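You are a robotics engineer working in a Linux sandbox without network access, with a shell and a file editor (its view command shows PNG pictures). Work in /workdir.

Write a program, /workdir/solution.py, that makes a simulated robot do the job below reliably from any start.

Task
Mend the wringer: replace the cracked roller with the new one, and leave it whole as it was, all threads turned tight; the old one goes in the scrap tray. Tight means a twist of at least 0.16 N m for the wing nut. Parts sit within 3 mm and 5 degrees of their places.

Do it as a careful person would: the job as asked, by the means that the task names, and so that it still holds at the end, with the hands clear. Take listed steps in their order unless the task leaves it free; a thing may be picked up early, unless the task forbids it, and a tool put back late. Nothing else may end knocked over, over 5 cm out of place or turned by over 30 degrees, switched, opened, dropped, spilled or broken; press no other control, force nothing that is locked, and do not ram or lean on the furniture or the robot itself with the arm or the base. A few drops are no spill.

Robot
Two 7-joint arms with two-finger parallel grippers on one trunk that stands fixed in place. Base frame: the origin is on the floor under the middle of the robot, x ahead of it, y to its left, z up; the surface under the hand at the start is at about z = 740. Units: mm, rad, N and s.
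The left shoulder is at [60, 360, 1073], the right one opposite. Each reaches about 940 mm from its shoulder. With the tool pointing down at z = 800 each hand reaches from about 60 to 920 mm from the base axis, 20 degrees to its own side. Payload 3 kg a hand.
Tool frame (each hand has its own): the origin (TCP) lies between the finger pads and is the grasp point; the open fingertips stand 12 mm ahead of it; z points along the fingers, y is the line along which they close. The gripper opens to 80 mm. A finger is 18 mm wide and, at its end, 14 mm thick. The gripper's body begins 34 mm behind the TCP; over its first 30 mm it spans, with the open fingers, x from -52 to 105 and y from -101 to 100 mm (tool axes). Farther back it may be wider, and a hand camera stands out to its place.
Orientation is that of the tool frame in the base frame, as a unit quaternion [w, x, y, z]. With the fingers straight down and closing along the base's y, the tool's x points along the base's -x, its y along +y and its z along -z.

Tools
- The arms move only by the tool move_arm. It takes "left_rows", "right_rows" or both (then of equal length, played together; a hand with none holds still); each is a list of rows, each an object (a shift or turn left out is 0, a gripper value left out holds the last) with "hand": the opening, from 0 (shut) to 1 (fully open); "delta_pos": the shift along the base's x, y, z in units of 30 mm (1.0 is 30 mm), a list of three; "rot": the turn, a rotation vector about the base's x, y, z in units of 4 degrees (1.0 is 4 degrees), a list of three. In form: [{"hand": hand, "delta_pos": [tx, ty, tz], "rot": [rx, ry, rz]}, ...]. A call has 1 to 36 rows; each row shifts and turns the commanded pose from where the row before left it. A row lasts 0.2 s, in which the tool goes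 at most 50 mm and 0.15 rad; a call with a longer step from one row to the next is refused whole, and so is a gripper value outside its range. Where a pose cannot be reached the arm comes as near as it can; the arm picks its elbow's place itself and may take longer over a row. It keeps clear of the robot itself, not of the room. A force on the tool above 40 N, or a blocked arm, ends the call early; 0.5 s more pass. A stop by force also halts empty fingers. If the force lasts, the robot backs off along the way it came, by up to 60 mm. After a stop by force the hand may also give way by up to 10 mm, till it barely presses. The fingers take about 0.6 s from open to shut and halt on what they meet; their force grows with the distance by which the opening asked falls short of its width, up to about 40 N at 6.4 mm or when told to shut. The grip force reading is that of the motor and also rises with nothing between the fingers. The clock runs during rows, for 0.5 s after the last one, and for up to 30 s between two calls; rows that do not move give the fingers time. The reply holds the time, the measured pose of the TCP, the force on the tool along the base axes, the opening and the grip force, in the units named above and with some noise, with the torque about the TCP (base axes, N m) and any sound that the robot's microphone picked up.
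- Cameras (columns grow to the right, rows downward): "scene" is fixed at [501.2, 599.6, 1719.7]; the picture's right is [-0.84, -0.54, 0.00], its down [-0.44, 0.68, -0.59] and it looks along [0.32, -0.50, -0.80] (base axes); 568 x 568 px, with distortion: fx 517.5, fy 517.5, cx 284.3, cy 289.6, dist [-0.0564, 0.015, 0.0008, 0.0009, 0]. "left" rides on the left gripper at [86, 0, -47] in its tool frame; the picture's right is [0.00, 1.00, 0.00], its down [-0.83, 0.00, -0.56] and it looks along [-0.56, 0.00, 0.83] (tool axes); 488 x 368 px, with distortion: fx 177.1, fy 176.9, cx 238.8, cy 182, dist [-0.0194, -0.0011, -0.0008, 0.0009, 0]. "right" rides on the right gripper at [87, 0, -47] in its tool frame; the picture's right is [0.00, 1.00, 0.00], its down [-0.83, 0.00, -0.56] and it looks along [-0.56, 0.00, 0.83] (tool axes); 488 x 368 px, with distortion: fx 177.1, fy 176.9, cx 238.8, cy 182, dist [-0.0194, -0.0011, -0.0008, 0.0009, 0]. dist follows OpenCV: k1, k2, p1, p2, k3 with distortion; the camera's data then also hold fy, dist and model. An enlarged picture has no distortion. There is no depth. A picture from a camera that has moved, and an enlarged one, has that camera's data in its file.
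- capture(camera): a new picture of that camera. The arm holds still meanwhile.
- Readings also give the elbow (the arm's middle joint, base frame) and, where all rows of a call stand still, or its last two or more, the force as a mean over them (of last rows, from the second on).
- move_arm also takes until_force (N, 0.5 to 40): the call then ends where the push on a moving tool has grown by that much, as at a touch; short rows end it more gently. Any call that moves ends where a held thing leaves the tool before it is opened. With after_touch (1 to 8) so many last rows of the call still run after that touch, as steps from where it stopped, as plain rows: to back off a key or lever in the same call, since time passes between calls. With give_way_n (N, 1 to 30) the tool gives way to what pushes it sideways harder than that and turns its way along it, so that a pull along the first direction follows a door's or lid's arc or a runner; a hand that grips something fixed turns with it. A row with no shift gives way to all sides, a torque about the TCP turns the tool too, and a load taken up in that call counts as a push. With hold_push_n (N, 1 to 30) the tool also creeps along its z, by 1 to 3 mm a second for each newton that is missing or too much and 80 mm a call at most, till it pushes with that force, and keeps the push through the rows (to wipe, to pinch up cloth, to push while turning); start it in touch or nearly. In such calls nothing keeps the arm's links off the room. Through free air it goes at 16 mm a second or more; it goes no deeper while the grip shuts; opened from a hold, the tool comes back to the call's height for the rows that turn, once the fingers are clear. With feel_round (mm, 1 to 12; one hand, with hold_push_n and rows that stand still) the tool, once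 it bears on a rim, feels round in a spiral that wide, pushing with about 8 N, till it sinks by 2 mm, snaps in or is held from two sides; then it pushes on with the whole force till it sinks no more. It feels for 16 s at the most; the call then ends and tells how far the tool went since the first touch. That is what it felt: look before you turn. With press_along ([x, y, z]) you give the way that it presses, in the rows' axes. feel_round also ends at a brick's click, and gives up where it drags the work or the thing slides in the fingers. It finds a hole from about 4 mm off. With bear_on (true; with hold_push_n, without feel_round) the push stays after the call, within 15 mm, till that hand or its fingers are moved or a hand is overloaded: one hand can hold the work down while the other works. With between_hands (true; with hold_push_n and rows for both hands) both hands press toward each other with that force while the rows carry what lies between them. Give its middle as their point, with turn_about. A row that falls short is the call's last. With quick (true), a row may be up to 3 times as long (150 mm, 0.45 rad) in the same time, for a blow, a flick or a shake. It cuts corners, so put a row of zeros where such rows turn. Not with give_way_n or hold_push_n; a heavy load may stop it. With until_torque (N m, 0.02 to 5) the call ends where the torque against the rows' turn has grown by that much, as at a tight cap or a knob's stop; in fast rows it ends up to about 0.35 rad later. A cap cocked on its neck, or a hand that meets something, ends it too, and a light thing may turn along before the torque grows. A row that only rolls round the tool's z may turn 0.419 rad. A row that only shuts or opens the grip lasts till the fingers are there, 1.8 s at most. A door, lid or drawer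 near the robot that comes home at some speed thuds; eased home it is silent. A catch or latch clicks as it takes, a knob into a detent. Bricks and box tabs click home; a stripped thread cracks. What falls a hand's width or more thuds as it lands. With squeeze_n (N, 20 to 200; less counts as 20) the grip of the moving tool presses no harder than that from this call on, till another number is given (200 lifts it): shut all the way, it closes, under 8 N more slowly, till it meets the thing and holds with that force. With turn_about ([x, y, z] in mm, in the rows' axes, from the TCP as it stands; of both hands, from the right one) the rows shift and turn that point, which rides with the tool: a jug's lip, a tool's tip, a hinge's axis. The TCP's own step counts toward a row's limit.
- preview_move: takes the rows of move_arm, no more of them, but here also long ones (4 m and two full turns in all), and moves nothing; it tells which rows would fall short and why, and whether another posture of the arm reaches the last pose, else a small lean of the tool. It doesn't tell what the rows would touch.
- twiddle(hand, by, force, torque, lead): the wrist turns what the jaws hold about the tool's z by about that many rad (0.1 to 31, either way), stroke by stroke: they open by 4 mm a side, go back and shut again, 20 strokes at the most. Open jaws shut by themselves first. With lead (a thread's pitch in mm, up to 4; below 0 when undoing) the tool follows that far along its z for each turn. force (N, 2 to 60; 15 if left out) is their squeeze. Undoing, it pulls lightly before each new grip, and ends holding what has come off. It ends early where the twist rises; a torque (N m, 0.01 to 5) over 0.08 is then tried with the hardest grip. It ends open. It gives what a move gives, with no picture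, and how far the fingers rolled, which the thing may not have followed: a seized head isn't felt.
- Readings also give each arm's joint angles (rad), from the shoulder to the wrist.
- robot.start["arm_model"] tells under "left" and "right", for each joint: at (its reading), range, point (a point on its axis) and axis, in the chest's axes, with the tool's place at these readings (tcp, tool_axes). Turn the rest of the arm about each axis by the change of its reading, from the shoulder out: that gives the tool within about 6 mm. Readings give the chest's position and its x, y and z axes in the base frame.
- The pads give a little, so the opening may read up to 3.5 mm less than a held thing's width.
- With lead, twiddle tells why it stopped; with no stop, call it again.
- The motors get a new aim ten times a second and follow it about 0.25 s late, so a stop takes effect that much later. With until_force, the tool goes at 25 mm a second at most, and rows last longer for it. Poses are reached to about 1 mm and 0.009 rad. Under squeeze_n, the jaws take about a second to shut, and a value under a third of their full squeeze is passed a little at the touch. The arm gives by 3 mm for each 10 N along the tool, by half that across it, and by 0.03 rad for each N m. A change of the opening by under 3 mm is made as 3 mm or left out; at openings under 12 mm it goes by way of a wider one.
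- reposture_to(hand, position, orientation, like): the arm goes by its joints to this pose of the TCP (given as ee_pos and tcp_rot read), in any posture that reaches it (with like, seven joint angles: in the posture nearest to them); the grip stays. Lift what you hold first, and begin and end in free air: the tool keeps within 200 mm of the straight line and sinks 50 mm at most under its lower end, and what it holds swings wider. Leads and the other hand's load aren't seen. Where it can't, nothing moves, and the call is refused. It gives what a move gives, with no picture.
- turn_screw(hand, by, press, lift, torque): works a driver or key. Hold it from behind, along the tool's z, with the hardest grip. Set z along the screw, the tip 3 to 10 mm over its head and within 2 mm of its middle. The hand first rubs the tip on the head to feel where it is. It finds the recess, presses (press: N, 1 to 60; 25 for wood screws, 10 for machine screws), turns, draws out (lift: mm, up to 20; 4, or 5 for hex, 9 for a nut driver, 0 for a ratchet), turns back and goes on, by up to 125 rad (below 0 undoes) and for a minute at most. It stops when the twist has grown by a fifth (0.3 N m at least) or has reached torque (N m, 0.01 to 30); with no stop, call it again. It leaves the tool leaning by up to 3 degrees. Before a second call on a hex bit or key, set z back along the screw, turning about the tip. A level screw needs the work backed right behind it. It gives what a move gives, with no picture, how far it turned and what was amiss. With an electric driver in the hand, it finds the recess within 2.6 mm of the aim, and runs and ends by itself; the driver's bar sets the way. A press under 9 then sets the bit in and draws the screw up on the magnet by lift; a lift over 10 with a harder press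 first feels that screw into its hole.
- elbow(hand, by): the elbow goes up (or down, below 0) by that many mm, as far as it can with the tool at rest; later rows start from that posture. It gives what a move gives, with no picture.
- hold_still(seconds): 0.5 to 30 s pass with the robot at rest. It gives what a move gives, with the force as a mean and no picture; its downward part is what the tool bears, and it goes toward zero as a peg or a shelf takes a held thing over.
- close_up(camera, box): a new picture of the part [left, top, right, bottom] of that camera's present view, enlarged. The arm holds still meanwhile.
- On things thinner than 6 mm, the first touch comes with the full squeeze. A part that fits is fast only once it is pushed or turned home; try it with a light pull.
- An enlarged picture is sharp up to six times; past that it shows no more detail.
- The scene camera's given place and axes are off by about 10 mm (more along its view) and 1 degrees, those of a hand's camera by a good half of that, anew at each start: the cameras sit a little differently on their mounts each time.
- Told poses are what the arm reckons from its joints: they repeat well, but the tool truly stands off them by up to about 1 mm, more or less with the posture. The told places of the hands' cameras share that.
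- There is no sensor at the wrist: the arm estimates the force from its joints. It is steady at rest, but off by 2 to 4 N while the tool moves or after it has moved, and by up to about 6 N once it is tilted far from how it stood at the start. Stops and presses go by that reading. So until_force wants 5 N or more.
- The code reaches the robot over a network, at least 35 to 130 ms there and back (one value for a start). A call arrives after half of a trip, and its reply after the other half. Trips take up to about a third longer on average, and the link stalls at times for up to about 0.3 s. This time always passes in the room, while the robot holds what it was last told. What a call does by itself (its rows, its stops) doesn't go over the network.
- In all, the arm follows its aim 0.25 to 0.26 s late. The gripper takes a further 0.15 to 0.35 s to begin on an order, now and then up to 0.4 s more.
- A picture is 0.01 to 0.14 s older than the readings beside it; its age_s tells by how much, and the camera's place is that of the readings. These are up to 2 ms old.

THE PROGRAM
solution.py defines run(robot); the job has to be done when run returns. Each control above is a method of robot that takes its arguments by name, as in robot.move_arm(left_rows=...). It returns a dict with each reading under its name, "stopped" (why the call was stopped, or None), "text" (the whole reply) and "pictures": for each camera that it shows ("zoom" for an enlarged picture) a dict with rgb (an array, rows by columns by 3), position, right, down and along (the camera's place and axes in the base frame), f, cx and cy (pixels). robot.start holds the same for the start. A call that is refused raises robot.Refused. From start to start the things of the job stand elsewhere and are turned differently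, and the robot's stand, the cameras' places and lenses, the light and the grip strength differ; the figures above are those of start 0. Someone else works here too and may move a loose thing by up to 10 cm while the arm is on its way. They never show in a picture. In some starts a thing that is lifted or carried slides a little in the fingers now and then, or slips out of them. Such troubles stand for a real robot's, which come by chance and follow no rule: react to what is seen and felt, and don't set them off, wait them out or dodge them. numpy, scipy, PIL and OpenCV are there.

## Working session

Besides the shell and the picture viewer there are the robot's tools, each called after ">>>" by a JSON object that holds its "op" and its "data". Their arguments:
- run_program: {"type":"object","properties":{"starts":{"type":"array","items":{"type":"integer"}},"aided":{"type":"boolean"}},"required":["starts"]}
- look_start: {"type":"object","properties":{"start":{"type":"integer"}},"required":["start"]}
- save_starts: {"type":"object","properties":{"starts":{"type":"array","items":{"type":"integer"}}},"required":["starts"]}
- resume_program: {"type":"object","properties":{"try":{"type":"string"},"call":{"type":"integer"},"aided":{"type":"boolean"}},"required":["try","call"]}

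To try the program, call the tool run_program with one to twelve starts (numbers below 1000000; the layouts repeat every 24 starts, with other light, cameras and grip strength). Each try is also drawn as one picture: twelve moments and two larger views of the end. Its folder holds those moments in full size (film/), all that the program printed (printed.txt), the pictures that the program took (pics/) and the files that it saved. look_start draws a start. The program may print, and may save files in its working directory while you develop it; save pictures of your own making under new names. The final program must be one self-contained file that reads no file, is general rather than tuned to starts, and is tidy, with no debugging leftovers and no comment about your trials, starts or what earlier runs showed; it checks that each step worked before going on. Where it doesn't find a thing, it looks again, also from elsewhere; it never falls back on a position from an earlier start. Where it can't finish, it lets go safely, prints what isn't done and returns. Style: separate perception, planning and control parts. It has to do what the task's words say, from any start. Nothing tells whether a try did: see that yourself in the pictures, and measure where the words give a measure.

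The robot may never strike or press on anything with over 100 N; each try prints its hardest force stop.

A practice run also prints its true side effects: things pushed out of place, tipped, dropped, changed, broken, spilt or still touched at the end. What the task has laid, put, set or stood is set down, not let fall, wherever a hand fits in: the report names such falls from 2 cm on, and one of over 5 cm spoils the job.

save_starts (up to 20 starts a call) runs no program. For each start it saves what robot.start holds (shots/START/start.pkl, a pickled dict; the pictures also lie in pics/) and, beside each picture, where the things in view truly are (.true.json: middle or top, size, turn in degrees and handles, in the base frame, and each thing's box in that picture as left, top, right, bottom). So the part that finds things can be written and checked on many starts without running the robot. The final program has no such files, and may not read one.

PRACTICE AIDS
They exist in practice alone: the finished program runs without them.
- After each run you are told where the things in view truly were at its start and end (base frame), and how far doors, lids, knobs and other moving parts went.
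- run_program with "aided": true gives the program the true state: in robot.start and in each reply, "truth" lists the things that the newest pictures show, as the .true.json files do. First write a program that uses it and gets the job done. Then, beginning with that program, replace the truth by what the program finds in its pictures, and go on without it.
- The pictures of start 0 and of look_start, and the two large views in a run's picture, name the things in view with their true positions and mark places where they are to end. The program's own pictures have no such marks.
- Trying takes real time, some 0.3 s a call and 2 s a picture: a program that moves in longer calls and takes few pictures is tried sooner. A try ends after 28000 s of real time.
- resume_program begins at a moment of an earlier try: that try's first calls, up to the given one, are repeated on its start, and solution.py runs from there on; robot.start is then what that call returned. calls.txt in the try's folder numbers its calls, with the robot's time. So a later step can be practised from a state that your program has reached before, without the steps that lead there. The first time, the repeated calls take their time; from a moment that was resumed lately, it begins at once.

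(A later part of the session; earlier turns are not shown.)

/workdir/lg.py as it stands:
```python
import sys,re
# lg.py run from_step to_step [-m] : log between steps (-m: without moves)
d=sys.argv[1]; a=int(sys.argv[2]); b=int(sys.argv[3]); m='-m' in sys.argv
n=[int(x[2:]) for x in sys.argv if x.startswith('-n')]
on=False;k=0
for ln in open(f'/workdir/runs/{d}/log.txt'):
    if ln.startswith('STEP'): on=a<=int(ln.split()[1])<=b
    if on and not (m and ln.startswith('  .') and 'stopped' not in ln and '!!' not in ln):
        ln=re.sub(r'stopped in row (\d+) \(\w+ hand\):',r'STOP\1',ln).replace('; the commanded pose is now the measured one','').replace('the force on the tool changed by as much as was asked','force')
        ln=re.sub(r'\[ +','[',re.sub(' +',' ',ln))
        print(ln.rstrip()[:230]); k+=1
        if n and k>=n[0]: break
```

>>> {"op": "run_program", "data": {"starts": [132,133,134,135,136,137,138,139,140,141,142,143]}}

```text
start 132: the program ran to its end; ended at 1046 s after 556 calls; force stops 0; side effects: none; picture: runs/048_start132/film.png
truly, at the start (base frame, mm): new roller middle [850.0, 290.0, 770.0], turned -81.0 degrees; bearing yoke middle [770.0, 50.0, 875.0], turned -90.0 degrees; pressure bar middle [770.0, 50.0, 906.0], turned -90.0 degrees; wing nut middle [770.0, 184.0, 926.0], turned -90.0 degrees; wing nut middle [770.0, -84.0, 926.0], turned -90.0 degrees; cracked roller middle [770.0, 50.0, 844.0], turned -90.0 degrees; scrap top [853.0, -316.0, 744.0], turned -5.0 degrees
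truly, at the end (base frame, mm): new roller middle [769.0, 50.0, 844.0], turned 90.0 degrees; bearing yoke middle [770.0, 50.0, 875.0], turned -90.0 degrees; pressure bar middle [770.0, 51.0, 906.0], turned -90.0 degrees; wing nut middle [770.0, 184.0, 926.0], turned 45.0 degrees; wing nut middle [770.0, -84.0, 926.0], turned 21.0 degrees; cracked roller middle [853.0, -316.0, 766.0], turned -5.0 degrees; scrap top [853.0, -316.0, 744.0], turned -5.0 degrees
truly, parts that move: wringer crank turns from 0 (shut) to 360 (open) degrees: 0 at the start, 0 to 0.5 on the way, 0.3 at the end
The wringer is mended.

start 133: the program ran to its end; ended at 1080 s after 562 calls; force stops 0; side effects: none; picture: runs/048_start133/film.png
truly, at the start (base frame, mm): new roller middle [639.0, 444.0, 767.0], turned 134.0 degrees; bearing yoke middle [720.0, 100.0, 875.0], turned -90.0 degrees; pressure bar middle [720.0, 100.0, 906.0], turned -90.0 degrees; wing nut middle [720.0, 234.0, 926.0], turned -90.0 degrees; wing nut middle [720.0, -34.0, 926.0], turned -90.0 degrees; cracked roller middle [720.0, 100.0, 844.0], turned -90.0 degrees; scrap top [736.0, -223.0, 744.0], turned -14.0 degrees
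truly, at the end (base frame, mm): new roller middle [721.0, 99.0, 844.0], turned 90.0 degrees; bearing yoke middle [720.0, 100.0, 875.0], turned -90.0 degrees; pressure bar middle [720.0, 99.0, 906.0], turned -90.0 degrees; wing nut middle [720.0, 234.0, 926.0], turned 44.0 degrees; wing nut middle [720.0, -34.0, 926.0], turned -19.0 degrees; cracked roller middle [736.0, -223.0, 766.0], turned 165.0 degrees; scrap top [736.0, -223.0, 744.0], turned -14.0 degrees; scrap tray middle [736.0, -223.0, 752.0], turned -14.0 degrees
truly, parts that move: wringer crank turns from 0 (shut) to 360 (open) degrees: 0 at the start, -0.2 to 0 on the way, -0.1 at the end
Setback (screw on the left wing nut): the thread of the left wing nut did not catch.
The wringer is mended.

start 134: the program ran to its end; ended at 1203 s after 639 calls; force stops 0; side effects: none; picture: runs/048_start134/film.png
truly, at the start (base frame, mm): new roller middle [638.0, 41.0, 762.0], turned 97.0 degrees; bearing yoke middle [720.0, -100.0, 875.0], turned -90.0 degrees; pressure bar middle [720.0, -100.0, 906.0], turned -90.0 degrees; wing nut middle [720.0, 34.0, 926.0], turned -90.0 degrees; wing nut middle [720.0, -234.0, 926.0], turned -90.0 degrees; cracked roller middle [720.0, -100.0, 844.0], turned -90.0 degrees; scrap top [688.0, -405.0, 744.0], turned -16.0 degrees; scrap tray middle [688.0, -405.0, 752.0], turned -16.0 degrees; wringer crank middle [720.0, -118.0, 797.0], turned to 0.0 degrees (shut 0.0, open 360.0)
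truly, at the end (base frame, mm): new roller middle [720.0, -101.0, 844.0], turned 90.0 degrees; bearing yoke middle [719.0, -100.0, 875.0], turned -90.0 degrees; pressure bar middle [719.0, -99.0, 906.0], turned -90.0 degrees; wing nut middle [720.0, 34.0, 926.0], turned 47.0 degrees; wing nut middle [720.0, -234.0, 926.0], turned 153.0 degrees; cracked roller middle [691.0, -407.0, 766.0], turned 163.0 degrees; scrap top [688.0, -405.0, 744.0], turned -16.0 degrees; scrap tray middle [688.0, -405.0, 752.0], turned -16.0 degrees; wringer crank middle [720.0, -118.0, 797.0], turned to 0.2 degrees (shut 0.0, open 360.0)
truly, parts that move: wringer crank turns from 0 (shut) to 360 (open) degrees: 0 at the start, 0 to 0.2 on the way, 0.2 at the end
Setback (fit the bearing yoke): the bearing yoke slipped out of the fingers.
The wringer is mended.

start 135: the program ran to its end; ended at 731 s after 406 calls; force stops 0; side effects: none; picture: runs/048_start135/film.png
truly, at the start (base frame, mm): new roller middle [629.0, 483.0, 762.0], turned 73.0 degrees; bearing yoke middle [720.0, 50.0, 875.0], turned -90.0 degrees; pressure bar middle [720.0, 50.0, 906.0], turned -90.0 degrees; wing nut middle [720.0, 184.0, 926.0], turned -90.0 degrees; wing nut middle [720.0, -84.0, 926.0], turned -90.0 degrees; cracked roller middle [720.0, 50.0, 844.0], turned -90.0 degrees; scrap top [841.0, -309.0, 744.0], turned -17.0 degrees
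truly, at the end (base frame, mm): new roller middle [629.0, 483.0, 762.0], turned 73.0 degrees; bearing yoke middle [797.0, -251.0, 763.0], turned -165.0 degrees; pressure bar middle [798.0, -365.0, 767.0], turned 175.0 degrees; wing nut middle [614.0, 254.0, 751.0], turned 120.0 degrees; wing nut middle [616.0, -206.0, 751.0], turned 30.0 degrees; cracked roller middle [786.0, -480.0, 762.0], turned -177.0 degrees; scrap top [843.0, -310.0, 744.0], turned -17.0 degrees
truly, parts that move: wringer crank turns from 0 (shut) to 360 (open) degrees: 0 at the start, 0 to 0 on the way, -0 at the end
Setback (put the cracked roller in the scrap tray): the cracked roller slipped out of the fingers.
Stopped: no grip on the cracked roller will do. Not done: put the cracked roller in the scrap tray; fit the new roller; fit the bearing yoke; fit the pressure bar; screw on the left wing nut; screw on

start 136: the program ran to its end; ended at 1058 s after 565 calls; force stops 0; side effects: none; picture: runs/048_start136/film.png
truly, at the start (base frame, mm): new roller middle [725.0, 363.0, 769.0], turned 81.0 degrees; bearing yoke middle [720.0, -50.0, 875.0], turned -90.0 degrees; pressure bar middle [720.0, -50.0, 906.0], turned -90.0 degrees; wing nut middle [720.0, 84.0, 926.0], turned -90.0 degrees; wing nut middle [720.0, -184.0, 926.0], turned -90.0 degrees; cracked roller middle [720.0, -50.0, 844.0], turned -90.0 degrees; scrap top [771.0, -373.0, 744.0], turned 24.0 degrees
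truly, at the end (base frame, mm): new roller middle [719.0, -49.0, 844.0], turned -90.0 degrees; bearing yoke middle [720.0, -50.0, 874.0], turned -90.0 degrees; pressure bar middle [719.0, -50.0, 905.0], turned -90.0 degrees; wing nut middle [720.0, 84.0, 926.0], turned 30.0 degrees; wing nut middle [720.0, -184.0, 926.0], turned -20.0 degrees; cracked roller middle [770.0, -374.0, 766.0], turned -156.0 degrees; scrap top [771.0, -373.0, 744.0], turned 24.0 degrees; scrap tray middle [771.0, -373.0, 752.0], turned 24.0 degrees
truly, parts that move: wringer crank turns from 0 (shut) to 360 (open) degrees: 0 at the start, -0.1 to 0 on the way, -0.1 at the end
The wringer is mended.

start 137: the program ran to its end; ended at 1122 s after 612 calls; force stops 0; side effects: none; picture: runs/048_start137/film.png
truly, at the start (base frame, mm): new roller middle [670.0, 128.0, 762.0], turned -7.0 degrees; bearing yoke middle [720.0, -100.0, 875.0], turned -90.0 degrees; pressure bar middle [720.0, -100.0, 906.0], turned -90.0 degrees; wing nut middle [720.0, 34.0, 926.0], turned -90.0 degrees; wing nut middle [720.0, -234.0, 926.0], turned -90.0 degrees; cracked roller middle [720.0, -100.0, 844.0], turned -90.0 degrees; scrap top [712.0, -394.0, 744.0], turned 8.0 degrees
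truly, at the end (base frame, mm): new roller middle [720.0, -99.0, 844.0], turned -90.0 degrees; bearing yoke middle [720.0, -100.0, 875.0], turned -90.0 degrees; pressure bar middle [720.0, -99.0, 906.0], turned 90.0 degrees; wing nut middle [720.0, 34.0, 926.0], turned 48.0 degrees; wing nut middle [720.0, -234.0, 926.0], turned 158.0 degrees; cracked roller middle [711.0, -393.0, 766.0], turned 8.0 degrees; scrap top [713.0, -394.0, 744.0], turned 8.0 degrees; scrap tray middle [713.0, -394.0, 752.0], turned 8.0 degrees; wringer crank middle [720.0, -118.0, 797.0], turned to 0.0 degrees (shut 0.0, open 360.0)
truly, parts that move: wringer crank turns from 0 (shut) to 360 (open) degrees: 0 at the start, 0 to 0 on the way, 0 at the end
Setback (take off the pressure bar): the pressure bar slipped out of the fingers.
TRACE slide_clear ['right', 'pressure bar', 0]
The wringer is mended.

start 138: the program ran to its end; ended at 1008 s after 551 calls; force stops 0; side effects: none; picture: runs/048_start138/film.png
truly, at the start (base frame, mm): new roller middle [574.0, 314.0, 762.0], turned 87.0 degrees; bearing yoke middle [720.0, -50.0, 875.0], turned -90.0 degrees; pressure bar middle [720.0, -50.0, 906.0], turned -90.0 degrees; wing nut middle [720.0, 84.0, 926.0], turned -90.0 degrees; wing nut middle [720.0, -184.0, 926.0], turned -90.0 degrees; cracked roller middle [720.0, -50.0, 844.0], turned -90.0 degrees; scrap top [795.0, -366.0, 744.0], turned -5.0 degrees; wringer crank middle [720.0, -68.0, 797.0], turned to 0.0 degrees (shut 0.0, open 360.0); scrap tray middle [795.0, -366.0, 752.0], turned -5.0 degrees
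truly, at the end (base frame, mm): new roller middle [720.0, -50.0, 844.0], turned 90.0 degrees; bearing yoke middle [721.0, -51.0, 875.0], turned -90.0 degrees; pressure bar middle [720.0, -50.0, 906.0], turned -90.0 degrees; wing nut middle [720.0, 84.0, 926.0], turned 60.0 degrees; wing nut middle [720.0, -184.0, 926.0], turned 142.0 degrees; cracked roller middle [798.0, -366.0, 766.0], turned 175.0 degrees; scrap top [795.0, -366.0, 744.0], turned -5.0 degrees; scrap tray middle [795.0, -366.0, 752.0], turned -5.0 degrees
truly, parts that move: wringer crank turns from 0 (shut) to 360 (open) degrees: 0 at the start, -0.4 to 0 on the way, -0.4 at the end
The wringer is mended.

start 139: the program ran to its end; ended at 1051 s after 582 calls; force stops 0; side effects: none; picture: runs/048_start139/film.png
truly, at the start (base frame, mm): new roller middle [705.0, 256.0, 768.0], turned 165.0 degrees; bearing yoke middle [770.0, -50.0, 875.0], turned -90.0 degrees; pressure bar middle [770.0, -50.0, 906.0], turned -90.0 degrees; wing nut middle [770.0, 84.0, 926.0], turned -90.0 degrees; wing nut middle [770.0, -184.0, 926.0], turned -90.0 degrees; cracked roller middle [770.0, -50.0, 844.0], turned -90.0 degrees; scrap top [773.0, -372.0, 744.0], turned -11.0 degrees
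truly, at the end (base frame, mm): new roller middle [771.0, -50.0, 844.0], turned 90.0 degrees; bearing yoke middle [820.0, 469.0, 763.0], turned -30.0 degrees; pressure bar middle [796.0, -538.0, 748.0], turned 165.0 degrees; wing nut middle [650.0, 122.0, 751.0], turned 120.0 degrees; wing nut middle [663.0, -201.0, 751.0], turned -15.0 degrees; cracked roller middle [774.0, -371.0, 766.0], turned 169.0 degrees; scrap top [774.0, -372.0, 744.0], turned -11.0 degrees; scrap tray middle [774.0, -372.0, 752.0], turned -11.0 degrees
truly, parts that move: wringer crank turns from 0 (shut) to 360 (open) degrees: 0 at the start, -0.2 to 0 on the way, -0.2 at the end
Setback (take off the bearing yoke): the bearing yoke slipped out of the fingers.
TRACE slide_clear ['right', 'bearing yoke', 0]
Setback (fit the bearing yoke): the bearing yoke slipped out of the fingers.
Stopped: no grip on the bearing yoke will do. Not done: fit the bearing yoke; fit the pressure bar; screw on the left wing nut; screw on the right wing nut; tighten the left wing nut; tighten the righ

start 140: the program ran to its end; ended at 628 s after 394 calls; force stops 1, the hardest at 40 N; side effects: none; picture: runs/048_start140/film.png
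truly, at the start (base frame, mm): new roller middle [636.0, 220.0, 767.0], turned -30.0 degrees; bearing yoke middle [720.0, -100.0, 875.0], turned -90.0 degrees; pressure bar middle [720.0, -100.0, 906.0], turned -90.0 degrees; wing nut middle [720.0, 34.0, 926.0], turned -90.0 degrees; wing nut middle [720.0, -234.0, 926.0], turned -90.0 degrees; cracked roller middle [720.0, -100.0, 844.0], turned -90.0 degrees; scrap top [694.0, -395.0, 744.0], turned -16.0 degrees
truly, at the end (base frame, mm): new roller middle [636.0, 220.0, 767.0], turned -30.0 degrees; bearing yoke middle [796.0, -420.0, 765.0], turned -179.0 degrees; pressure bar middle [783.0, -517.0, 748.0], turned 180.0 degrees; wing nut middle [603.0, 73.0, 751.0], turned 120.0 degrees; wing nut middle [615.0, -359.0, 755.0], turned -144.0 degrees; cracked roller middle [736.0, -623.0, 762.0], turned -170.0 degrees; scrap top [695.0, -395.0, 744.0], turned -16.0 degrees; scrap tray middle [695.0, -395.0, 752.0], turned -16.0 degrees; wringer crank middle [720.0, -118.0, 797.0], turned to -0.0 degrees (shut 0.0, open 360.0)
truly, parts that move: wringer crank turns from 0 (shut) to 360 (open) degrees: 0 at the start, 0 to 0 on the way, -0 at the end
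Setback (put the cracked roller in the scrap tray): the right hand fell short.
Setback (backing off): the right hand fell short.
Setback (put the cracked roller in the scrap tray): the right hand fell short.
Setback (backing off): the right hand fell short.
Setback (put the cracked roller in the scrap tray): the cracked roller came down on the tray's rim.
Stopped: the scrap tray is nowhere in sight. Not done: put the cracked roller in the scrap tray; fit the new roller; fit the bearing yoke; fit the pressure bar; screw on the left wing nut; screw on th

start 141: the program ran to its end; ended at 1181 s after 655 calls; force stops 0; side effects: none; picture: runs/048_start141/film.png
truly, at the start (base frame, mm): new roller middle [684.0, 89.0, 762.0], turned 22.0 degrees; bearing yoke middle [720.0, -100.0, 875.0], turned -90.0 degrees; pressure bar middle [720.0, -100.0, 906.0], turned -90.0 degrees; wing nut middle [720.0, 34.0, 926.0], turned -90.0 degrees; wing nut middle [720.0, -234.0, 926.0], turned -90.0 degrees; cracked roller middle [720.0, -100.0, 844.0], turned -90.0 degrees; scrap top [753.0, -436.0, 744.0], turned 10.0 degrees
truly, at the end (base frame, mm): new roller middle [720.0, -100.0, 844.0], turned 90.0 degrees; bearing yoke middle [720.0, -101.0, 874.0], turned -90.0 degrees; pressure bar middle [720.0, -99.0, 905.0], turned 90.0 degrees; wing nut middle [720.0, 34.0, 926.0], turned 46.0 degrees; wing nut middle [720.0, -234.0, 926.0], turned -178.0 degrees; cracked roller middle [754.0, -437.0, 766.0], turned -171.0 degrees; scrap tray middle [753.0, -437.0, 752.0], turned 9.0 degrees; wringer crank middle [720.0, -118.0, 797.0], turned to -0.8 degrees (shut 0.0, open 360.0)
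truly, parts that move: wringer crank turns from 0 (shut) to 360 (open) degrees: 0 at the start, -0.9 to 0 on the way, -0.8 at the end
Setback (take off the pressure bar): stopped in row 14 (right hand): the held thing left the tool; the commanded pose is now the measured one.
Setback (backing off): the pressure bar slipped out of the fingers.
TRACE slide_clear ['left', 'new roller', 44]
Setback (fit the pressure bar): the pressure bar caught by one end and turned in the fingers.
The wringer is mended.

start 142: the program ran to its end; ended at 1165 s after 607 calls; force stops 0; side effects: none; picture: runs/048_start142/film.png
truly, at the start (base frame, mm): new roller middle [811.0, 281.0, 770.0], turned -166.0 degrees; bearing yoke middle [720.0, -50.0, 875.0], turned -90.0 degrees; pressure bar middle [720.0, -50.0, 906.0], turned -90.0 degrees; wing nut middle [720.0, 84.0, 926.0], turned -90.0 degrees; wing nut middle [720.0, -184.0, 926.0], turned -90.0 degrees; cracked roller middle [720.0, -50.0, 844.0], turned -90.0 degrees; scrap top [712.0, -391.0, 744.0], turned -28.0 degrees
truly, at the end (base frame, mm): new roller middle [721.0, -50.0, 844.0], turned -90.0 degrees; bearing yoke middle [720.0, -51.0, 874.0], turned -90.0 degrees; pressure bar middle [721.0, -50.0, 905.0], turned 90.0 degrees; wing nut middle [720.0, 84.0, 926.0], turned 23.0 degrees; wing nut middle [720.0, -184.0, 926.0], turned -21.0 degrees; cracked roller middle [714.0, -390.0, 766.0], turned 152.0 degrees; scrap top [713.0, -392.0, 744.0], turned -28.0 degrees; scrap tray middle [713.0, -392.0, 752.0], turned -28.0 degrees
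truly, parts that move: wringer crank turns from 0 (shut) to 360 (open) degrees: 0 at the start, -0.6 to 0 on the way, -0.6 at the end
Setback (fit the pressure bar): the fingers missed the pressure bar.
Setback (screw on the right wing nut): the right wing nut slipped out of the fingers.
The wringer is mended.

start 143: the program ran to its end; ended at 1039 s after 569 calls; force stops 0; side effects: none; picture: runs/048_start143/film.png
truly, at the start (base frame, mm): new roller middle [790.0, 278.0, 770.0], turned 0.0 degrees; bearing yoke middle [720.0, -50.0, 875.0], turned -90.0 degrees; pressure bar middle [720.0, -50.0, 906.0], turned -90.0 degrees; wing nut middle [720.0, 84.0, 926.0], turned -90.0 degrees; wing nut middle [720.0, -184.0, 926.0], turned -90.0 degrees; cracked roller middle [720.0, -50.0, 844.0], turned -90.0 degrees; scrap top [788.0, -403.0, 744.0], turned -1.0 degrees
truly, at the end (base frame, mm): new roller middle [721.0, -50.0, 844.0], turned -90.0 degrees; bearing yoke middle [720.0, -49.0, 875.0], turned -90.0 degrees; pressure bar middle [720.0, -50.0, 906.0], turned -90.0 degrees; wing nut middle [720.0, 84.0, 926.0], turned 34.0 degrees; wing nut middle [720.0, -184.0, 926.0], turned -21.0 degrees; cracked roller middle [789.0, -402.0, 766.0], turned 178.0 degrees; scrap top [789.0, -403.0, 744.0], turned -2.0 degrees; scrap tray middle [789.0, -403.0, 752.0], turned -2.0 degrees
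truly, parts that move: wringer crank turns from 0 (shut) to 360 (open) degrees: 0 at the start, 0 to 0 on the way, 0 at the end
Setback (fit the new roller): the new roller slipped out of the fingers.
The wringer is mended.
```

```bash
cd /workdir; python3 lg.py 048_start135 3 5 -m | cut -c1-170 | head -90
```

```text
STEP 3 take off the pressure bar call 205 t=334.9
 fit35 confirm bar q=0.92 [719.5 50.3 906.5|89.9 p-0.0 r-0.0] from [719.6 50.2 906.3|89.9 p0.0 r-0.0] n1 0.1s
 fit36 inspect_grip bar q=0.99 [719.1 50.9 948.7|89.9 p0.0 r-0.0] from [719.3 50.4 948.3|89.9 p0.0 r-0.0] n5 0.6s
 fit37 inspect_grip bar q=1.00 [807.7 -276.2 778.9|0.4 p0.0 r0.1] from [807.7 -276.5 778.4|0.3 p0.1 r0.1] n5 0.6s
 .217 t361 r n15 [808.6 -275.8 778.9] y-0.1 F[0.4 -2.4 0.2] Tz-0.12 g33.7 j7=0.12 STOP4 force; the commanded pose now lies on the row's line, as far along as t
 fit38 inspect_grip bar q=1.00 [795.5 -359.9 778.8|-0.2 p-0.2 r0.5] from [796.0 -360.1 778.3|-0.2 p0.1 r0.4] n5 0.6s
 .222 t367 r n15 [796. -360. 778.7] y-0.0 F[0.7 -2.6 -0.9] Tz0.10 g33.7 j7=-0.00 STOP4 force; the commanded pose now lies on the row's line, as far along as t
 fit39 confirm bar q=0.62 [794.8 -369.8 749.1|-1.7 p0.3 r-0.1] from [795.9 -360.0 748.3|-0.1 p0.0 r0.0] n1 0.1s
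 done [794.8 -369.8 749.1|-1.7 p0.3 r-0.1] truth []
STEP 4 take off the bearing yoke call 225 t=370.4
 fit40 confirm yoke q=0.87 [719.3 50.0 875.2|89.9 p0.0 r-0.1] from [719.6 50.3 875.3|89.9 p0.0 r-0.0] n1 0.1s
 fit41 inspect_grip yoke q=0.90 [719.0 50.3 919.7|90.0 p-0.2 r-0.2] from [719.3 50.3 920.0|89.8 p-0.0 r-0.1] n5 0.6s
 fit42 inspect_grip yoke q=0.89 [796.5 -251.3 793.2|15.2 p0.0 r-0.3] from [796.5 -251.5 793.2|15.2 p-0.0 r-0.4] n5 0.6s
 .236 t397 r n15 [796.4 -251.5 779.6] y14.7 F[1.2 -0.5 0.1] Tz0.03 g22.0 j7=-0.08 STOP12 force; the commanded pose now lies on the row's line, as far along as
 fit43 confirm yoke q=0.99 [796.1 -251.0 763.8|14.7 p-0.2 r0.1] from [796.6 -251.5 763.3|14.9 p0.0 r0.0] n1 0.1s
 done [796.1 -251.0 763.8|14.7 p-0.2 r0.1] truth []
STEP 5 put the cracked roller in the scrap tray call 239 t=399.9
 fit44 revisit tray q=0.67 [1138.0 354.1 739.0|77.9 p-2.1 r-0.4] from [1125.8 357.3 738.5|77.3 p-2.0 r-0.5] n1 0.1s
 fit45 confirm roller q=0.96 [718.8 48.6 845.0|89.9 p0.0 r-6.0] from [719.6 50.3 844.3|89.9 p0.0 r-6.0] n1 0.1s
 fit46 inspect_grip roller q=1.00 [718.8 49.5 920.8|90.0 p0.3 r-6.0] from [719.1 49.6 920.6|89.9 p0.2 r-6.0] n5 0.5s
 fit47 inspect_grip roller q=0.87 [784.6 -479.9 792.1|3.3 p0.2 r-0.1] from [784.7 -480.2 791.7|3.2 p0.1 r0.1] n5 0.6s
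 .257 t459 r n15 [795.8 -479.2 763.8] y2.7 F[1.6 -1. -2.5] Tz0.20 g43.3 j7=-0.23 STOP13 force; the commanded pose now lies on the row's line, as far along as
 fit48 confirm roller q=0.96 [783.4 -479.5 763.5|2.8 p-0.1 r-0.1] from [784.1 -479.8 762.3|2.9 p0.0 r0.0] n2 0.2s
 fit49 confirm roller q=0.99 [783.6 -479.3 763.5|2.8 p-0.1 r0.0] from [783.4 -479.5 763.5|2.8 p-0.1 r0.0] n2 0.2s
 .267 t481 r n12 [784.1 -479.2 795.4] y2.9 F[1. -1.3 -0.3] Tz0.01 g0.0 j7=-0.23 STOP12 the held thing left the tool
Setback (put the cracked roller in the scrap tray): the cracked roller slipped out of the fingers.
 fit50 sightings roller q=0.45 [827.4 -368.8 762.0|179.6 p0.4 r0.1] from [828.1 -363.2 762.3|173.3 p0.0 r0.0] n1 0.1s
 fit51 sightings roller q=0.89 [783.5 -478.8 763.0|2.8 p0.3 r-0.3] from [792.1 -479.2 762.3|0.0 p0.0 r0.0] n1 0.1s
 fit52 sightings roller q=0.25 [742.8 -360.0 763.2|178.5 p-1.1 r-0.1] from [752.1 -371.2 762.3|173.3 p0.0 r0.0] n1 0.1s
 fit53 sightings roller q=0.16 [716.9 -447.6 762.4|79.3 p0.6 r-0.0] from [716.1 -447.2 762.3|79.4 p0.0 r0.0] n1 0.1s
 fit54 <genexpr> roller q=0.92 [783.5 -478.9 763.2|2.7 p0.2 r-1.7] from [783.5 -478.8 763.0|2.8 p0.3 r-0.3] n1 0.2s
 fit55 revisit tray q=0.67 [1138.8 354.0 739.2|77.8 p-2.3 r-0.4] from [1138.0 354.1 739.0|77.9 p-2.1 r-0.4] n1 0.1s
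 fit56 confirm roller q=0.98 [783.5 -479.2 762.8|2.8 p-0.1 r-0.0] from [783.5 -478.9 762.7|2.7 p0.2 r0.0] n2 0.2s
 fit57 inspect_grip roller q=0.91 [783.9 -479.1 787.5|2.9 p-0.2 r0.1] from [783.8 -479.3 787.5|2.9 p-0.2 r0.1] n5 0.7s
 fit58 inspect_grip roller q=0.89 [784.9 -479.3 791.5|2.8 p-0.3 r0.1] from [784.9 -479.4 791.5|2.8 p-0.2 r0.1] n5 0.7s
 .297 t526 r n15 [784.6 -479.9 763.2] y2.7 F[0.5 -2.7 -1.8] Tz0.00 g42.9 j7=-0.22 STOP12 force; the commanded pose now lies on the row's line, as far along as
 fit59 confirm roller q=0.98 [784.3 -479.7 763.0|2.9 p-0.1 r-0.1] from [784.3 -479.9 762.3|2.8 p0.0 r0.0] n2 0.2s
 fit60 confirm roller q=0.97 [784.1 -479.7 763.0|2.9 p-0.0 r-0.0] from [784.3 -479.7 763.0|2.9 p-0.1 r0.0] n2 0.2s
 fit61 inspect_grip roller q=0.91 [784.4 -479.6 786.5|2.8 p-0.4 r-0.1] from [784.3 -479.7 786.6|2.9 p-0.2 r-0.0] n5 0.7s
 fit62 inspect_grip roller q=0.91 [784.2 -479.7 791.6|2.8 p-0.4 r-0.1] from [784.1 -479.9 791.7|2.9 p-0.2 r-0.0] n5 0.7s
 .312 t554 r n15 [784.1 -479.6 764. ] y2.7 F[0. -1.7 -1.8] Tz-0.04 g43.1 j7=-0.22 STOP12 force; the commanded pose now lies on the row's line, as far along as
 fit63 confirm roller q=0.95 [784.4 -479.7 763.0|2.8 p-0.1 r-0.0] from [784.1 -479.6 762.3|2.8 p0.0 r0.0] n2 0.2s
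 fit64 confirm roller q=0.97 [784.4 -479.8 762.9|2.8 p-0.1 r-0.0] from [784.4 -479.7 763.0|2.8 p-0.1 r0.0] n2 0.2s
 fit65 inspect_grip roller q=0.89 [784.8 -479.9 787.5|2.8 p-0.3 r0.1] from [784.6 -480.1 787.5|2.8 p-0.1 r0.0] n5 0.7s
 fit66 inspect_grip roller q=0.88 [784.6 -479.8 791.4|2.8 p-0.3 r0.1] from [784.4 -480.0 791.4|2.8 p-0.2 r0.0] n5 0.7s
 .327 t583 r n16 [784.6 -480.1 763.3] y2.7 F[2.4 -2.6 -3.4] Tz0.11 g42.9 j7=-0.22 STOP14 force; the commanded pose now lies on the row's line, as far along as
 fit67 confirm roller q=0.97 [784.3 -479.7 763.0|2.8 p-0.1 r-0.1] from [784.6 -480.1 762.3|2.8 p0.0 r0.0] n2 0.2s
 fit68 confirm roller q=0.98 [784.3 -479.9 762.8|2.8 p-0.1 r-0.0] from [784.3 -479.7 763.0|2.8 p-0.1 r0.0] n2 0.2s
 fit69 inspect_grip roller q=0.91 [784.7 -479.5 787.2|2.8 p-0.4 r-0.0] from [784.5 -479.7 787.2|2.7 p-0.2 r-0.1] n5 0.7s
 fit70 inspect_grip roller q=0.90 [784.5 -479.4 791.8|3.3 p-0.3 r0.0] from [784.3 -479.6 791.8|3.2 p-0.2 r-0.1] n5 0.7s
 .342 t611 r n15 [784.7 -479.5 763.5] y2.7 F[1.9 -1.4 -3.4] Tz-0.04 g42.9 j7=-0.22 STOP13 force; the commanded pose now lies on the row's line, as far along as
 fit71 confirm roller q=0.96 [784.7 -479.7 763.0|2.8 p-0.1 r-0.0] from [784.4 -479.5 762.3|2.8 p0.0 r0.0] n2 0.2s
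 fit72 confirm roller q=0.96 [784.7 -479.6 762.9|2.8 p-0.1 r-0.0] from [784.7 -479.7 763.0|2.8 p-0.1 r0.0] n2 0.2s
 fit73 inspect_grip roller q=0.91 [784.3 -479.5 786.4|2.7 p-0.1 r0.0] from [784.2 -479.6 786.4|2.8 p-0.1 r-0.0] n5 0.7s
 fit74 inspect_grip roller q=0.91 [784.4 -479.5 791.2|2.8 p-0.3 r-0.0] from [784.3 -479.7 791.4|2.8 p-0.1 r-0.0] n5 0.6s
 .357 t640 r n15 [785.1 -479.6 764.4] y3.1 F[-0.2 -1.8 1.1] Tz0.04 g43.1 j7=-0.22 STOP12 force; the commanded pose now lies on the row's line, as far along as
 fit75 confirm roller q=0.98 [784.4 -479.7 763.1|2.8 p-0.1 r0.0] from [784.5 -479.6 762.3|2.8 p0.0 r0.0] n2 0.2s
 fit76 confirm roller q=0.96 [784.4 -479.6 763.1|2.8 p-0.1 r0.0] from [784.4 -479.7 763.1|2.8 p-0.1 r0.0] n2 0.2s
 fit77 inspect_grip roller q=0.93 [784.6 -479.5 787.4|2.6 p-0.1 r-0.0] from [784.7 -479.6 787.3|2.7 p-0.2 r-0.0] n5 0.7s
 fit78 inspect_grip roller q=0.93 [784.6 -479.4 791.5|2.6 p0.0 r-0.0] from [784.6 -479.5 791.3|2.7 p-0.2 r-0.0] n5 0.7s
 .372 t668 r n15 [783.7 -479.4 763.6] y2.6 F[3. -2.6 -2.9] Tz0.12 g43.1 j7=-0.21 STOP13 force; the commanded pose now lies on the row's line, as far along as
 fit79 confirm roller q=0.96 [783.4 -479.4 763.0|2.7 p-0.1 r-0.0] from [783.7 -479.4 762.3|2.8 p0.0 r0.0] n2 0.2s
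 fit80 confirm roller q=0.96 [783.3 -479.4 763.0|2.7 p-0.1 r-0.0] from [783.4 -479.4 763.0|2.7 p-0.1 r0.0] n2 0.2s
 fit81 inspect_grip roller q=0.91 [783.7 -479.4 787.0|2.7 p-0.4 r-0.0] from [783.6 -479.6 787.3|2.7 p-0.1 r-0.0] n5 0.7s
 fit82 inspect_grip roller q=0.91 [784.5 -479.6 791.5|2.6 p-0.3 r-0.0] from [784.4 -479.7 791.7|2.7 p-0.1 r-0.0] n5 0.7s
 .387 t696 r n15 [783.7 -479.7 764. ] y2.6 F[2.4 -1.9 -0.3] Tz0.00 g43.1 j7=-0.21 STOP13 force; the commanded pose now lies on the row's line, as far along as
 fit83 confirm roller q=0.98 [783.8 -479.6 762.8|2.7 p-0.1 r-0.0] from [783.8 -479.7 762.3|2.8 p0.0 r0.0] n2 0.2s
 fit84 confirm roller q=0.96 [783.9 -479.5 763.1|2.7 p-0.1 r-0.2] from [783.8 -479.6 762.8|2.7 p-0.1 r0.0] n2 0.2s
 fit85 inspect_grip roller q=0.90 [784.4 -479.5 787.8|2.6 p-0.2 r-0.3] from [784.5 -479.7 787.6|2.6 p-0.2 r-0.2] n5 0.7s
 fit86 inspect_grip roller q=0.89 [784.3 -479.4 791.0|2.6 p-0.3 r-0.2] from [784.5 -479.6 791.0|2.6 p-0.2 r-0.2] n5 0.8s
 .402 t724 r n15 [783.7 -479.9 763.7] y3.1 F[-0.5 -1.8 -2.6] Tz0.03 g43.1 j7=-0.22 STOP12 force; the commanded pose now lies on the row's line, as far along as
 fit87 confirm roller q=0.98 [784.0 -480.0 763.0|2.7 p-0.1 r-0.0] from [784.0 -479.9 762.3|2.8 p0.0 r0.0] n2 0.2s
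Stopped: no grip on the cracked roller will do. Not done: put the cracked roller in the scrap tray; fit the new roller; fit the bearing yoke; fit the pressure bar; screw 
```

View /workdir/runs/048_start135/film.png

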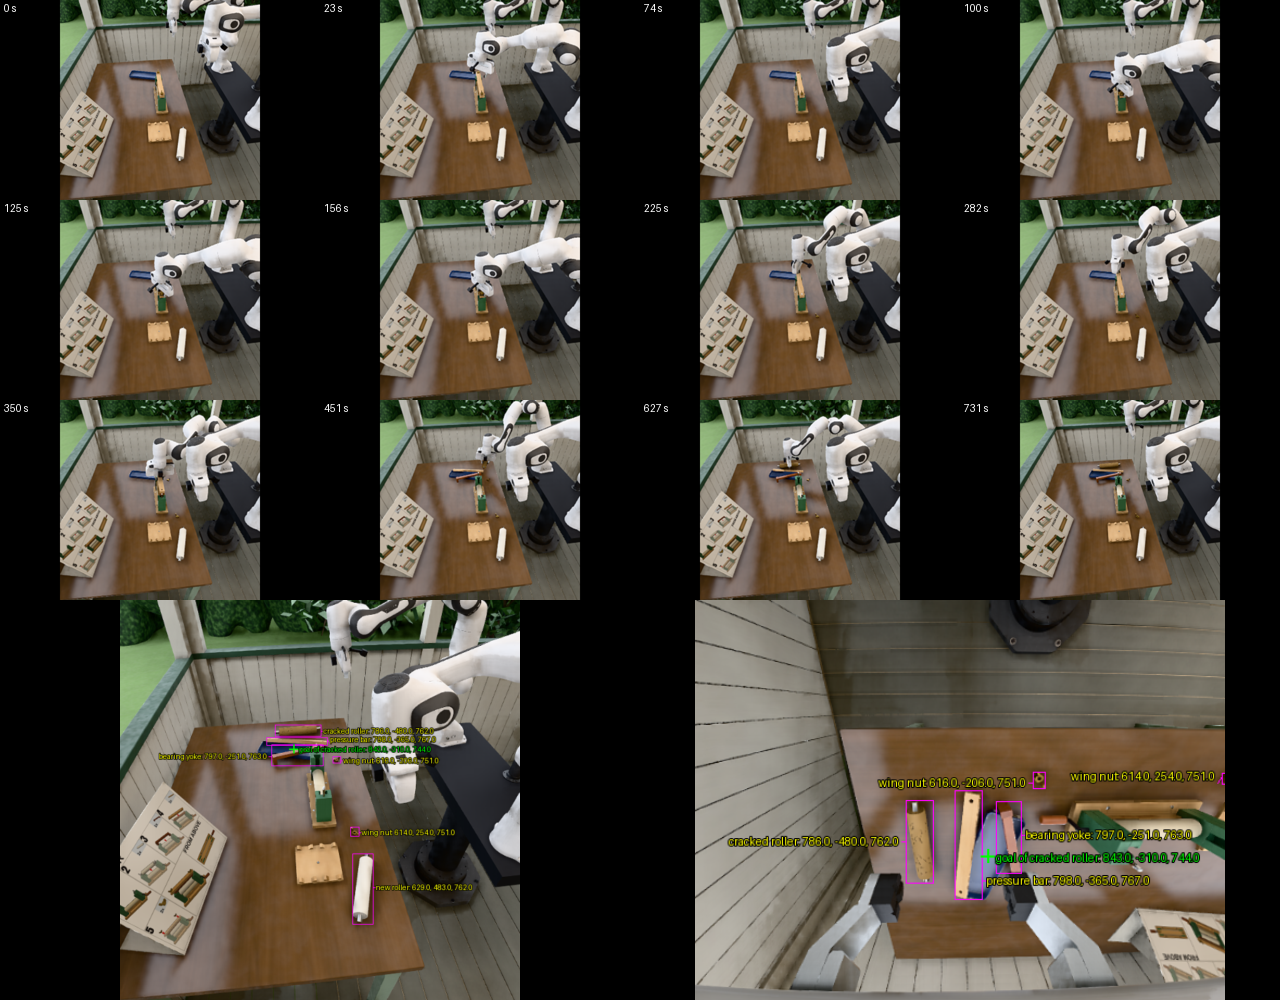

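```bash
cd /workdir; python3 lg.py 048_start135 0 0 -m | cut -c1-150 | tail -22; echo; python3 lg.py 048_start140 0 0 -m | cut -c1-150 | tail -20; python3 lg.py 048_start140 3 5 -m | cut -c1-190 | head -40
```

```text
 fit7 calibrate wringer q=0.89 [718.9 53.3 731.2|89.3 p0.7 r-0.3] from [715.6 46.5 740.0|89.4 p0.0 r0.0] n1 0.4s
 fit8 calibrate wringer q=0.93 [717.4 52.7 731.2|89.2 p0.4 r-0.3] from [715.6 46.5 740.0|89.4 p0.0 r0.0] n1 0.5s
CAL q=0.89 [719.7 50.6 740.3|89.9 p0.0 r-0.0] [-0.75, 2.03, -8.0, -0.36, 0.59, -0.38]
 fit9 calibrate wringer q=0.89 [720.6 43.4 738.1|89.9 p-0.1 r0.8] from [719.7 50.6 740.3|89.9 p0.0 r-0.0] n1 0.3s
 fit10 calibrate wringer q=0.88 [726.7 46.2 741.6|89.6 p-0.6 r0.0] from [719.7 50.6 740.3|89.9 p0.0 r-0.0] n1 0.4s
 fit11 calibrate wringer q=0.91 [727.0 48.6 736.0|90.1 p-0.7 r0.0] from [719.7 50.6 740.3|89.9 p0.0 r-0.0] n1 0.6s
 fit12 calibrate wringer q=0.90 [724.1 58.2 740.5|89.6 p-0.1 r-0.7] from [719.7 50.6 740.3|89.9 p0.0 r-0.0] n1 0.4s
 fit13 calibrate wringer q=0.89 [719.3 57.0 737.2|90.0 p0.1 r-1.0] from [719.7 50.6 740.3|89.9 p0.0 r-0.0] n1 0.4s
 fit14 calibrate wringer q=0.93 [713.0 54.7 739.7|89.9 p0.7 r-0.3] from [719.7 50.6 740.3|89.9 p0.0 r-0.0] n1 0.5s
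CAL q=0.88 [719.4 50.1 740.3|90.0 p0.0 r0.0] [-0.23, -6.25, -5.83, -0.32, 0.67, 0.34]
 fit15 fit_spotted roller q=0.89 [628.8 482.2 762.6|73.0 p1.0 r0.1] from [631.9 491.1 762.3|72.2 p0.0 r0.0] n3 0.2s
 fit16 fit_spotted roller q=0.36 [795.7 -294.3 762.6|3.8 p-1.8 r-0.0] from [792.8 -291.8 762.3|0.0 p0.0 r0.0] n3 0.2s
 fit17 fit_spotted roller q=0.91 [628.9 482.5 762.9|73.1 p0.4 r0.1] from [632.0 488.8 762.3|72.2 p0.0 r0.0] n3 0.2s
 fit18 fit_spotted roller q=0.53 [606.1 -592.4 762.6|0.1 p0.4 r0.0] from [605.2 -586.0 762.3|0.0 p0.0 r0.0] n3 0.2s
 fit19 fit_spotted tray q=0.85 [1128.8 351.1 739.5|76.2 p-3.4 r-0.8] from [1120.9 352.1 740.3|92.3 p0.0 r0.0] n3 0.2s
 fit20 fit_spotted tray q=0.90 [838.6 -310.8 739.9|163.4 p1.3 r-0.1] from [841.8 -306.8 740.3|161.6 p0.0 r0.0] n3 0.2s
 fit21 fit_spotted tray q=0.99 [1125.8 357.3 738.5|77.3 p-2.0 r-0.5] from [613.0 -38.2 740.3|103.9 p0.0 r0.0] n3 0.2s
 fit22 fit_spotted tray q=0.98 [840.8 -309.3 737.8|164.1 p0.7 r1.4] from [846.2 -309.0 740.3|161.6 p0.0 r0.0] n3 0.2s
 fit23 fit_spotted rack q=1.00 [759.2 369.9 739.9|0.0 p-0.4 r-0.1] from [757.9 369.1 740.3|0.0 p0.0 r0.0] n3 0.2s
 fit24 fit_spotted rack q=0.28 [1059.9 -412.1 740.1|160.8 p-0.3 r0.0] from [598.8 -273.8 740.3|140.0 p0.0 r0.0] n2 0.1s
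 fit25 fit_spotted rack q=0.84 [759.5 369.0 739.6|-0.2 p0.1 r0.2] from [758.0 370.8 740.3|0.0 p0.0 r0.0] n2 0.1s
 fit26 fit_spotted rack q=0.55 [585.1 -549.4 741.2|-0.6 p0.4 r-0.1] from [1079.2 -364.0 740.3|0.0 p0.0 r0.0] n3 0.2s

CAL q=0.83 [719.4 -100.6 740.3|89.8 p-0.1 r-0.0] [-5.35, 5.72, 5.07, 0.24, 0.25, -0.16]
 fit9 calibrate wringer q=0.84 [721.6 -104.1 739.0|90.0 p-0.2 r-0.3] from [719.4 -100.6 740.3|89.8 p-0.1 r-0.0] n1 0.4s
 fit10 calibrate wringer q=0.85 [726.3 -101.4 741.1|90.2 p0.2 r-0.9] from [719.4 -100.6 740.3|89.8 p-0.1 r-0.0] n1 0.4s
 fit11 calibrate wringer q=0.87 [725.3 -99.6 739.3|90.1 p0.3 r-0.3] from [719.4 -100.6 740.3|89.8 p-0.1 r-0.0] n1 0.6s
 fit12 calibrate wringer q=0.89 [722.0 -93.3 742.6|90.1 p0.8 r0.1] from [719.4 -100.6 740.3|89.8 p-0.1 r-0.0] n1 0.4s
 fit13 calibrate wringer q=0.83 [719.2 -95.3 739.2|90.0 p0.1 r0.2] from [719.4 -100.6 740.3|89.8 p-0.1 r-0.0] n1 0.4s
 fit14 calibrate wringer q=0.87 [714.7 -97.7 739.4|90.1 p-0.3 r0.6] from [719.4 -100.6 740.3|89.8 p-0.1 r-0.0] n1 0.5s
CAL q=0.85 [719.7 -99.6 741.6|90.2 p-0.0 r0.0] [2.31, -0.52, -4.38, 0.43, -0.03, -0.14]
 fit15 fit_spotted roller q=0.71 [633.6 217.2 764.4|149.0 p-1.0 r-0.1] from [640.1 213.7 763.0|144.4 p0.0 r0.0] n3 0.2s
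 fit16 fit_spotted roller q=0.38 [727.1 201.5 762.9|-0.8 p-0.1 r-0.0] from [728.1 202.2 763.0|0.0 p0.0 r0.0] n3 0.2s
 fit17 fit_spotted roller q=0.72 [635.2 215.9 764.0|150.3 p-4.5 r-0.2] from [650.2 209.3 763.0|151.6 p0.0 r0.0] n3 0.2s
 fit18 fit_spotted roller q=0.46 [637.6 -409.9 763.1|164.5 p-2.0 r0.3] from [648.1 -397.3 763.0|151.6 p0.0 r0.0] n2 0.2s
 fit19 fit_spotted tray q=0.54 [1196.3 214.1 741.2|55.6 p-3.9 r1.0] from [1185.1 206.7 741.0|46.2 p0.0 r0.0] n3 0.3s
 fit20 fit_spotted tray q=0.83 [690.2 -395.6 740.7|162.4 p0.6 r-0.3] from [697.1 -396.8 741.0|161.6 p0.0 r0.0] n3 0.2s
 fit21 fit_spotted tray q=0.85 [1151.3 165.6 739.5|86.2 p1.3 r-1.0] from [1163.2 170.3 741.0|92.3 p0.0 r0.0] n3 0.2s
 fit22 fit_spotted tray q=0.80 [689.9 -395.2 742.5|164.4 p1.0 r-0.3] from [697.1 -392.3 741.0|161.6 p0.0 r0.0] n3 0.2s
 fit23 fit_spotted rack q=0.93 [759.9 217.2 739.7|-0.1 p-1.1 r-0.0] from [758.1 215.7 741.0|0.0 p0.0 r0.0] n3 0.2s
 fit24 fit_spotted rack q=0.44 [585.5 -497.2 740.8|90.5 p-0.7 r-0.2] from [594.1 -511.8 741.0|80.0 p0.0 r0.0] n3 0.2s
 fit25 fit_spotted rack q=0.82 [758.5 215.3 741.1|179.9 p-0.3 r0.6] from [764.2 215.3 741.0|160.0 p0.0 r0.0] n3 0.2s
 fit26 fit_spotted rack q=0.64 [586.6 -498.6 741.4|90.4 p0.4 r-0.8] from [570.1 -235.3 741.0|20.0 p0.0 r0.0] n3 0.2s
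STEP 3 take off the pressure bar call 210 t=342.9
 fit35 confirm bar q=0.98 [720.4 -99.4 907.5|90.2 p-0.1 r-0.0] from [719.6 -100.0 907.0|90.0 p-0.0 r0.0] n1 0.1s
 fit36 inspect_grip bar q=0.99 [720.4 -101.0 950.0|90.2 p-0.0 r0.1] from [719.4 -100.5 949.6|90.2 p-0.1 r0.1] n5 0.5s
 fit37 inspect_grip bar q=1.00 [795.9 -433.0 780.3|0.2 p-0.0 r-0.2] from [795.8 -431.9 779.7|0.3 p-0.2 r-0.2] n5 0.5s
 .222 t371 r n15 [796.9 -432.1 779.7] y-0.2 F[-0.1 -0.5 -0.7] Tz0.05 g33.8 j7=-0.13 STOP4 force; the commanded pose now lies on the row's line, as far along as t
 fit38 inspect_grip bar q=0.99 [783.0 -517.0 780.3|-0.1 p-0.1 r0.1] from [783.5 -516.0 779.8|0.0 p-0.4 r0.0] n5 0.5s
 .227 t380 r n15 [783.8 -516.2 754.7] y-0.3 F[-0.2 -0.4 0.6] Tz0.22 g33.8 j7=-0.24 STOP13 force; the commanded pose now lies on the row's line, as far along as
 fit39 confirm bar q=0.98 [785.7 -516.9 749.9|-0.1 p-0.3 r-0.0] from [783.6 -516.2 749.0|0.0 p0.0 r0.0] n1 0.1s
 done [785.7 -516.9 749.9|-0.1 p-0.3 r-0.0] truth []
STEP 4 take off the bearing yoke call 230 t=382.6
 fit40 confirm yoke q=0.85 [718.7 -99.6 876.1|90.2 p-0.0 r-0.0] from [719.6 -100.0 876.0|90.0 p-0.0 r0.0] n1 0.1s
 fit41 inspect_grip yoke q=0.95 [719.8 -100.0 920.6|90.6 p-1.0 r0.4] from [719.2 -100.0 921.8|90.3 p-0.1 r0.1] n5 0.6s
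 fit42 inspect_grip yoke q=0.90 [797.2 -408.4 795.2|0.7 p0.8 r0.1] from [795.8 -407.6 794.3|0.5 p0.1 r-0.1] n5 0.6s
 .241 t416 r n15 [796.1 -408. 780.3] y-0.2 F[-0.1 -0.2 0.5] Tz0.00 g22.1 j7=-0.09 STOP12 force; the commanded pose now lies on the row's line, as far along as
 fit43 confirm yoke q=0.71 [796.3 -408.7 764.3|-0.1 p0.2 r-0.0] from [796.0 -408.0 764.0|0.0 p0.0 r0.0] n1 0.1s
 done [796.3 -408.7 764.3|-0.1 p0.2 r-0.0] truth []
STEP 5 put the cracked roller in the scrap tray call 244 t=419.1
 fit44 sightings tray q=0.43 [812.9 -227.2 740.5|89.8 p-0.3 r-0.5] from [812.3 -233.4 741.0|92.3 p0.0 r0.0] n1 0.1s
 fit45 sightings tray q=0.36 [1000.5 501.1 742.4|180.0 p0.1 r-0.3] from [992.3 490.6 741.0|173.1 p0.0 r0.0] n1 0.1s
 fit46 sightings tray q=0.18 [986.7 255.2 739.5|29.4 p-2.0 r0.4] from [1004.3 258.6 741.0|34.6 p0.0 r0.0] n1 0.1s
 fit47 sightings tray q=0.04 [960.1 53.8 740.9|49.0 p-0.3 r0.0] from [960.3 54.6 741.0|46.2 p0.0 r0.0] n1 0.1s
 fit48 sightings tray q=0.00 [756.3 482.6 741.0|69.2 p0.0 r0.0] from [756.3 482.6 741.0|69.2 p0.0 r0.0] n1 0.0s
 fit49 sightings tray q=0.15 [1007.3 353.8 739.1|20.7 p-6.5 r-0.3] from [1016.3 334.6 741.0|23.1 p0.0 r0.0] n1 0.1s
 fit50 sightings tray q=0.34 [1020.5 512.8 738.3|1.1 p-2.0 r1.2] from [1012.3 534.6 741.0|23.1 p0.0 r0.0] n1 0.1s
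 fit51 sightings tray q=0.01 [759.8 569.7 741.7|124.0 p-0.1 r-0.4] from [748.3 566.6 741.0|115.4 p0.0 r0.0] n1 0.1s
 fit52 sightings tray q=0.34 [613.5 -131.9 741.1|90.3 p0.8 r-0.0] from [612.6 -125.1 741.0|92.3 p0.0 r0.0] n1 0.1s
 fit53 sightings tray q=0.19 [1072.0 63.7 741.2|105.9 p1.0 r-0.1] from [1056.6 38.9 741.0|103.9 p0.0 r0.0] n1 0.1s
 fit54 sightings tray q=0.70 [462.0 190.1 740.5|89.7 p-0.7 r-0.1] from [464.6 198.9 741.0|80.8 p0.0 r0.0] n1 0.1s
 fit55 sightings tray q=0.33 [517.2 -36.0 740.8|-1.0 p1.9 r-1.1] from [500.6 -49.1 741.0|0.0 p0.0 r0.0] n1 0.1s
 fit56 <genexpr> tray q=0.70 [454.2 195.0 745.1|89.9 p-0.1 r-8.8] from [462.0 190.1 740.5|89.7 p-0.7 r-0.1] n1 0.2s
 fit57 sightings tray q=0.95 [693.9 -391.4 740.2|164.4 p0.4 r1.8] from [696.6 -397.1 741.0|161.6 p0.0 r0.0] n1 0.1s
 fit58 sightings tray q=0.67 [765.3 -411.2 739.8|164.4 p0.2 r1.7] from [764.6 -425.1 741.0|150.0 p0.0 r0.0] n1 0.1s
 fit59 sightings tray q=0.43 [622.6 -288.9 743.3|90.4 p-2.3 r1.2] from [604.6 -289.1 741.0|92.3 p0.0 r0.0] n1 0.1s
 fit60 sightings tray q=0.72 [638.0 -379.0 742.8|163.8 p-0.5 r-1.5] from [644.6 -373.1 741.0|138.5 p0.0 r0.0] n1 0.1s
 fit61 <genexpr> tray q=0.88 [694.0 -392.0 740.8|164.2 p0.2 r2.1] from [693.9 -391.4 740.2|164.4 p0.4 r1.8] n1 0.2s
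 fit62 confirm roller q=0.98 [720.7 -99.2 845.7|90.1 p0.4 r-0.0] from [719.6 -100.0 845.0|90.0 p-0.0 r0.0] n1 0.1s
 fit63 inspect_grip roller q=1.00 [720.9 -99.8 922.1|90.2 p0.0 r0.1] from [719.8 -99.8 921.6|90.2 p0.5 r0.1] n5 0.4s
Setback (put the cracked roller in the scrap tray): the right hand fell short.
Setback (backing off): the right hand fell short.
 fit64 inspect_grip roller q=0.98 [695.6 -392.3 814.2|-15.9 p-1.2 r0.1] from [695.8 -391.5 812.0|-15.8 p-0.1 r0.1] n5 0.4s
```

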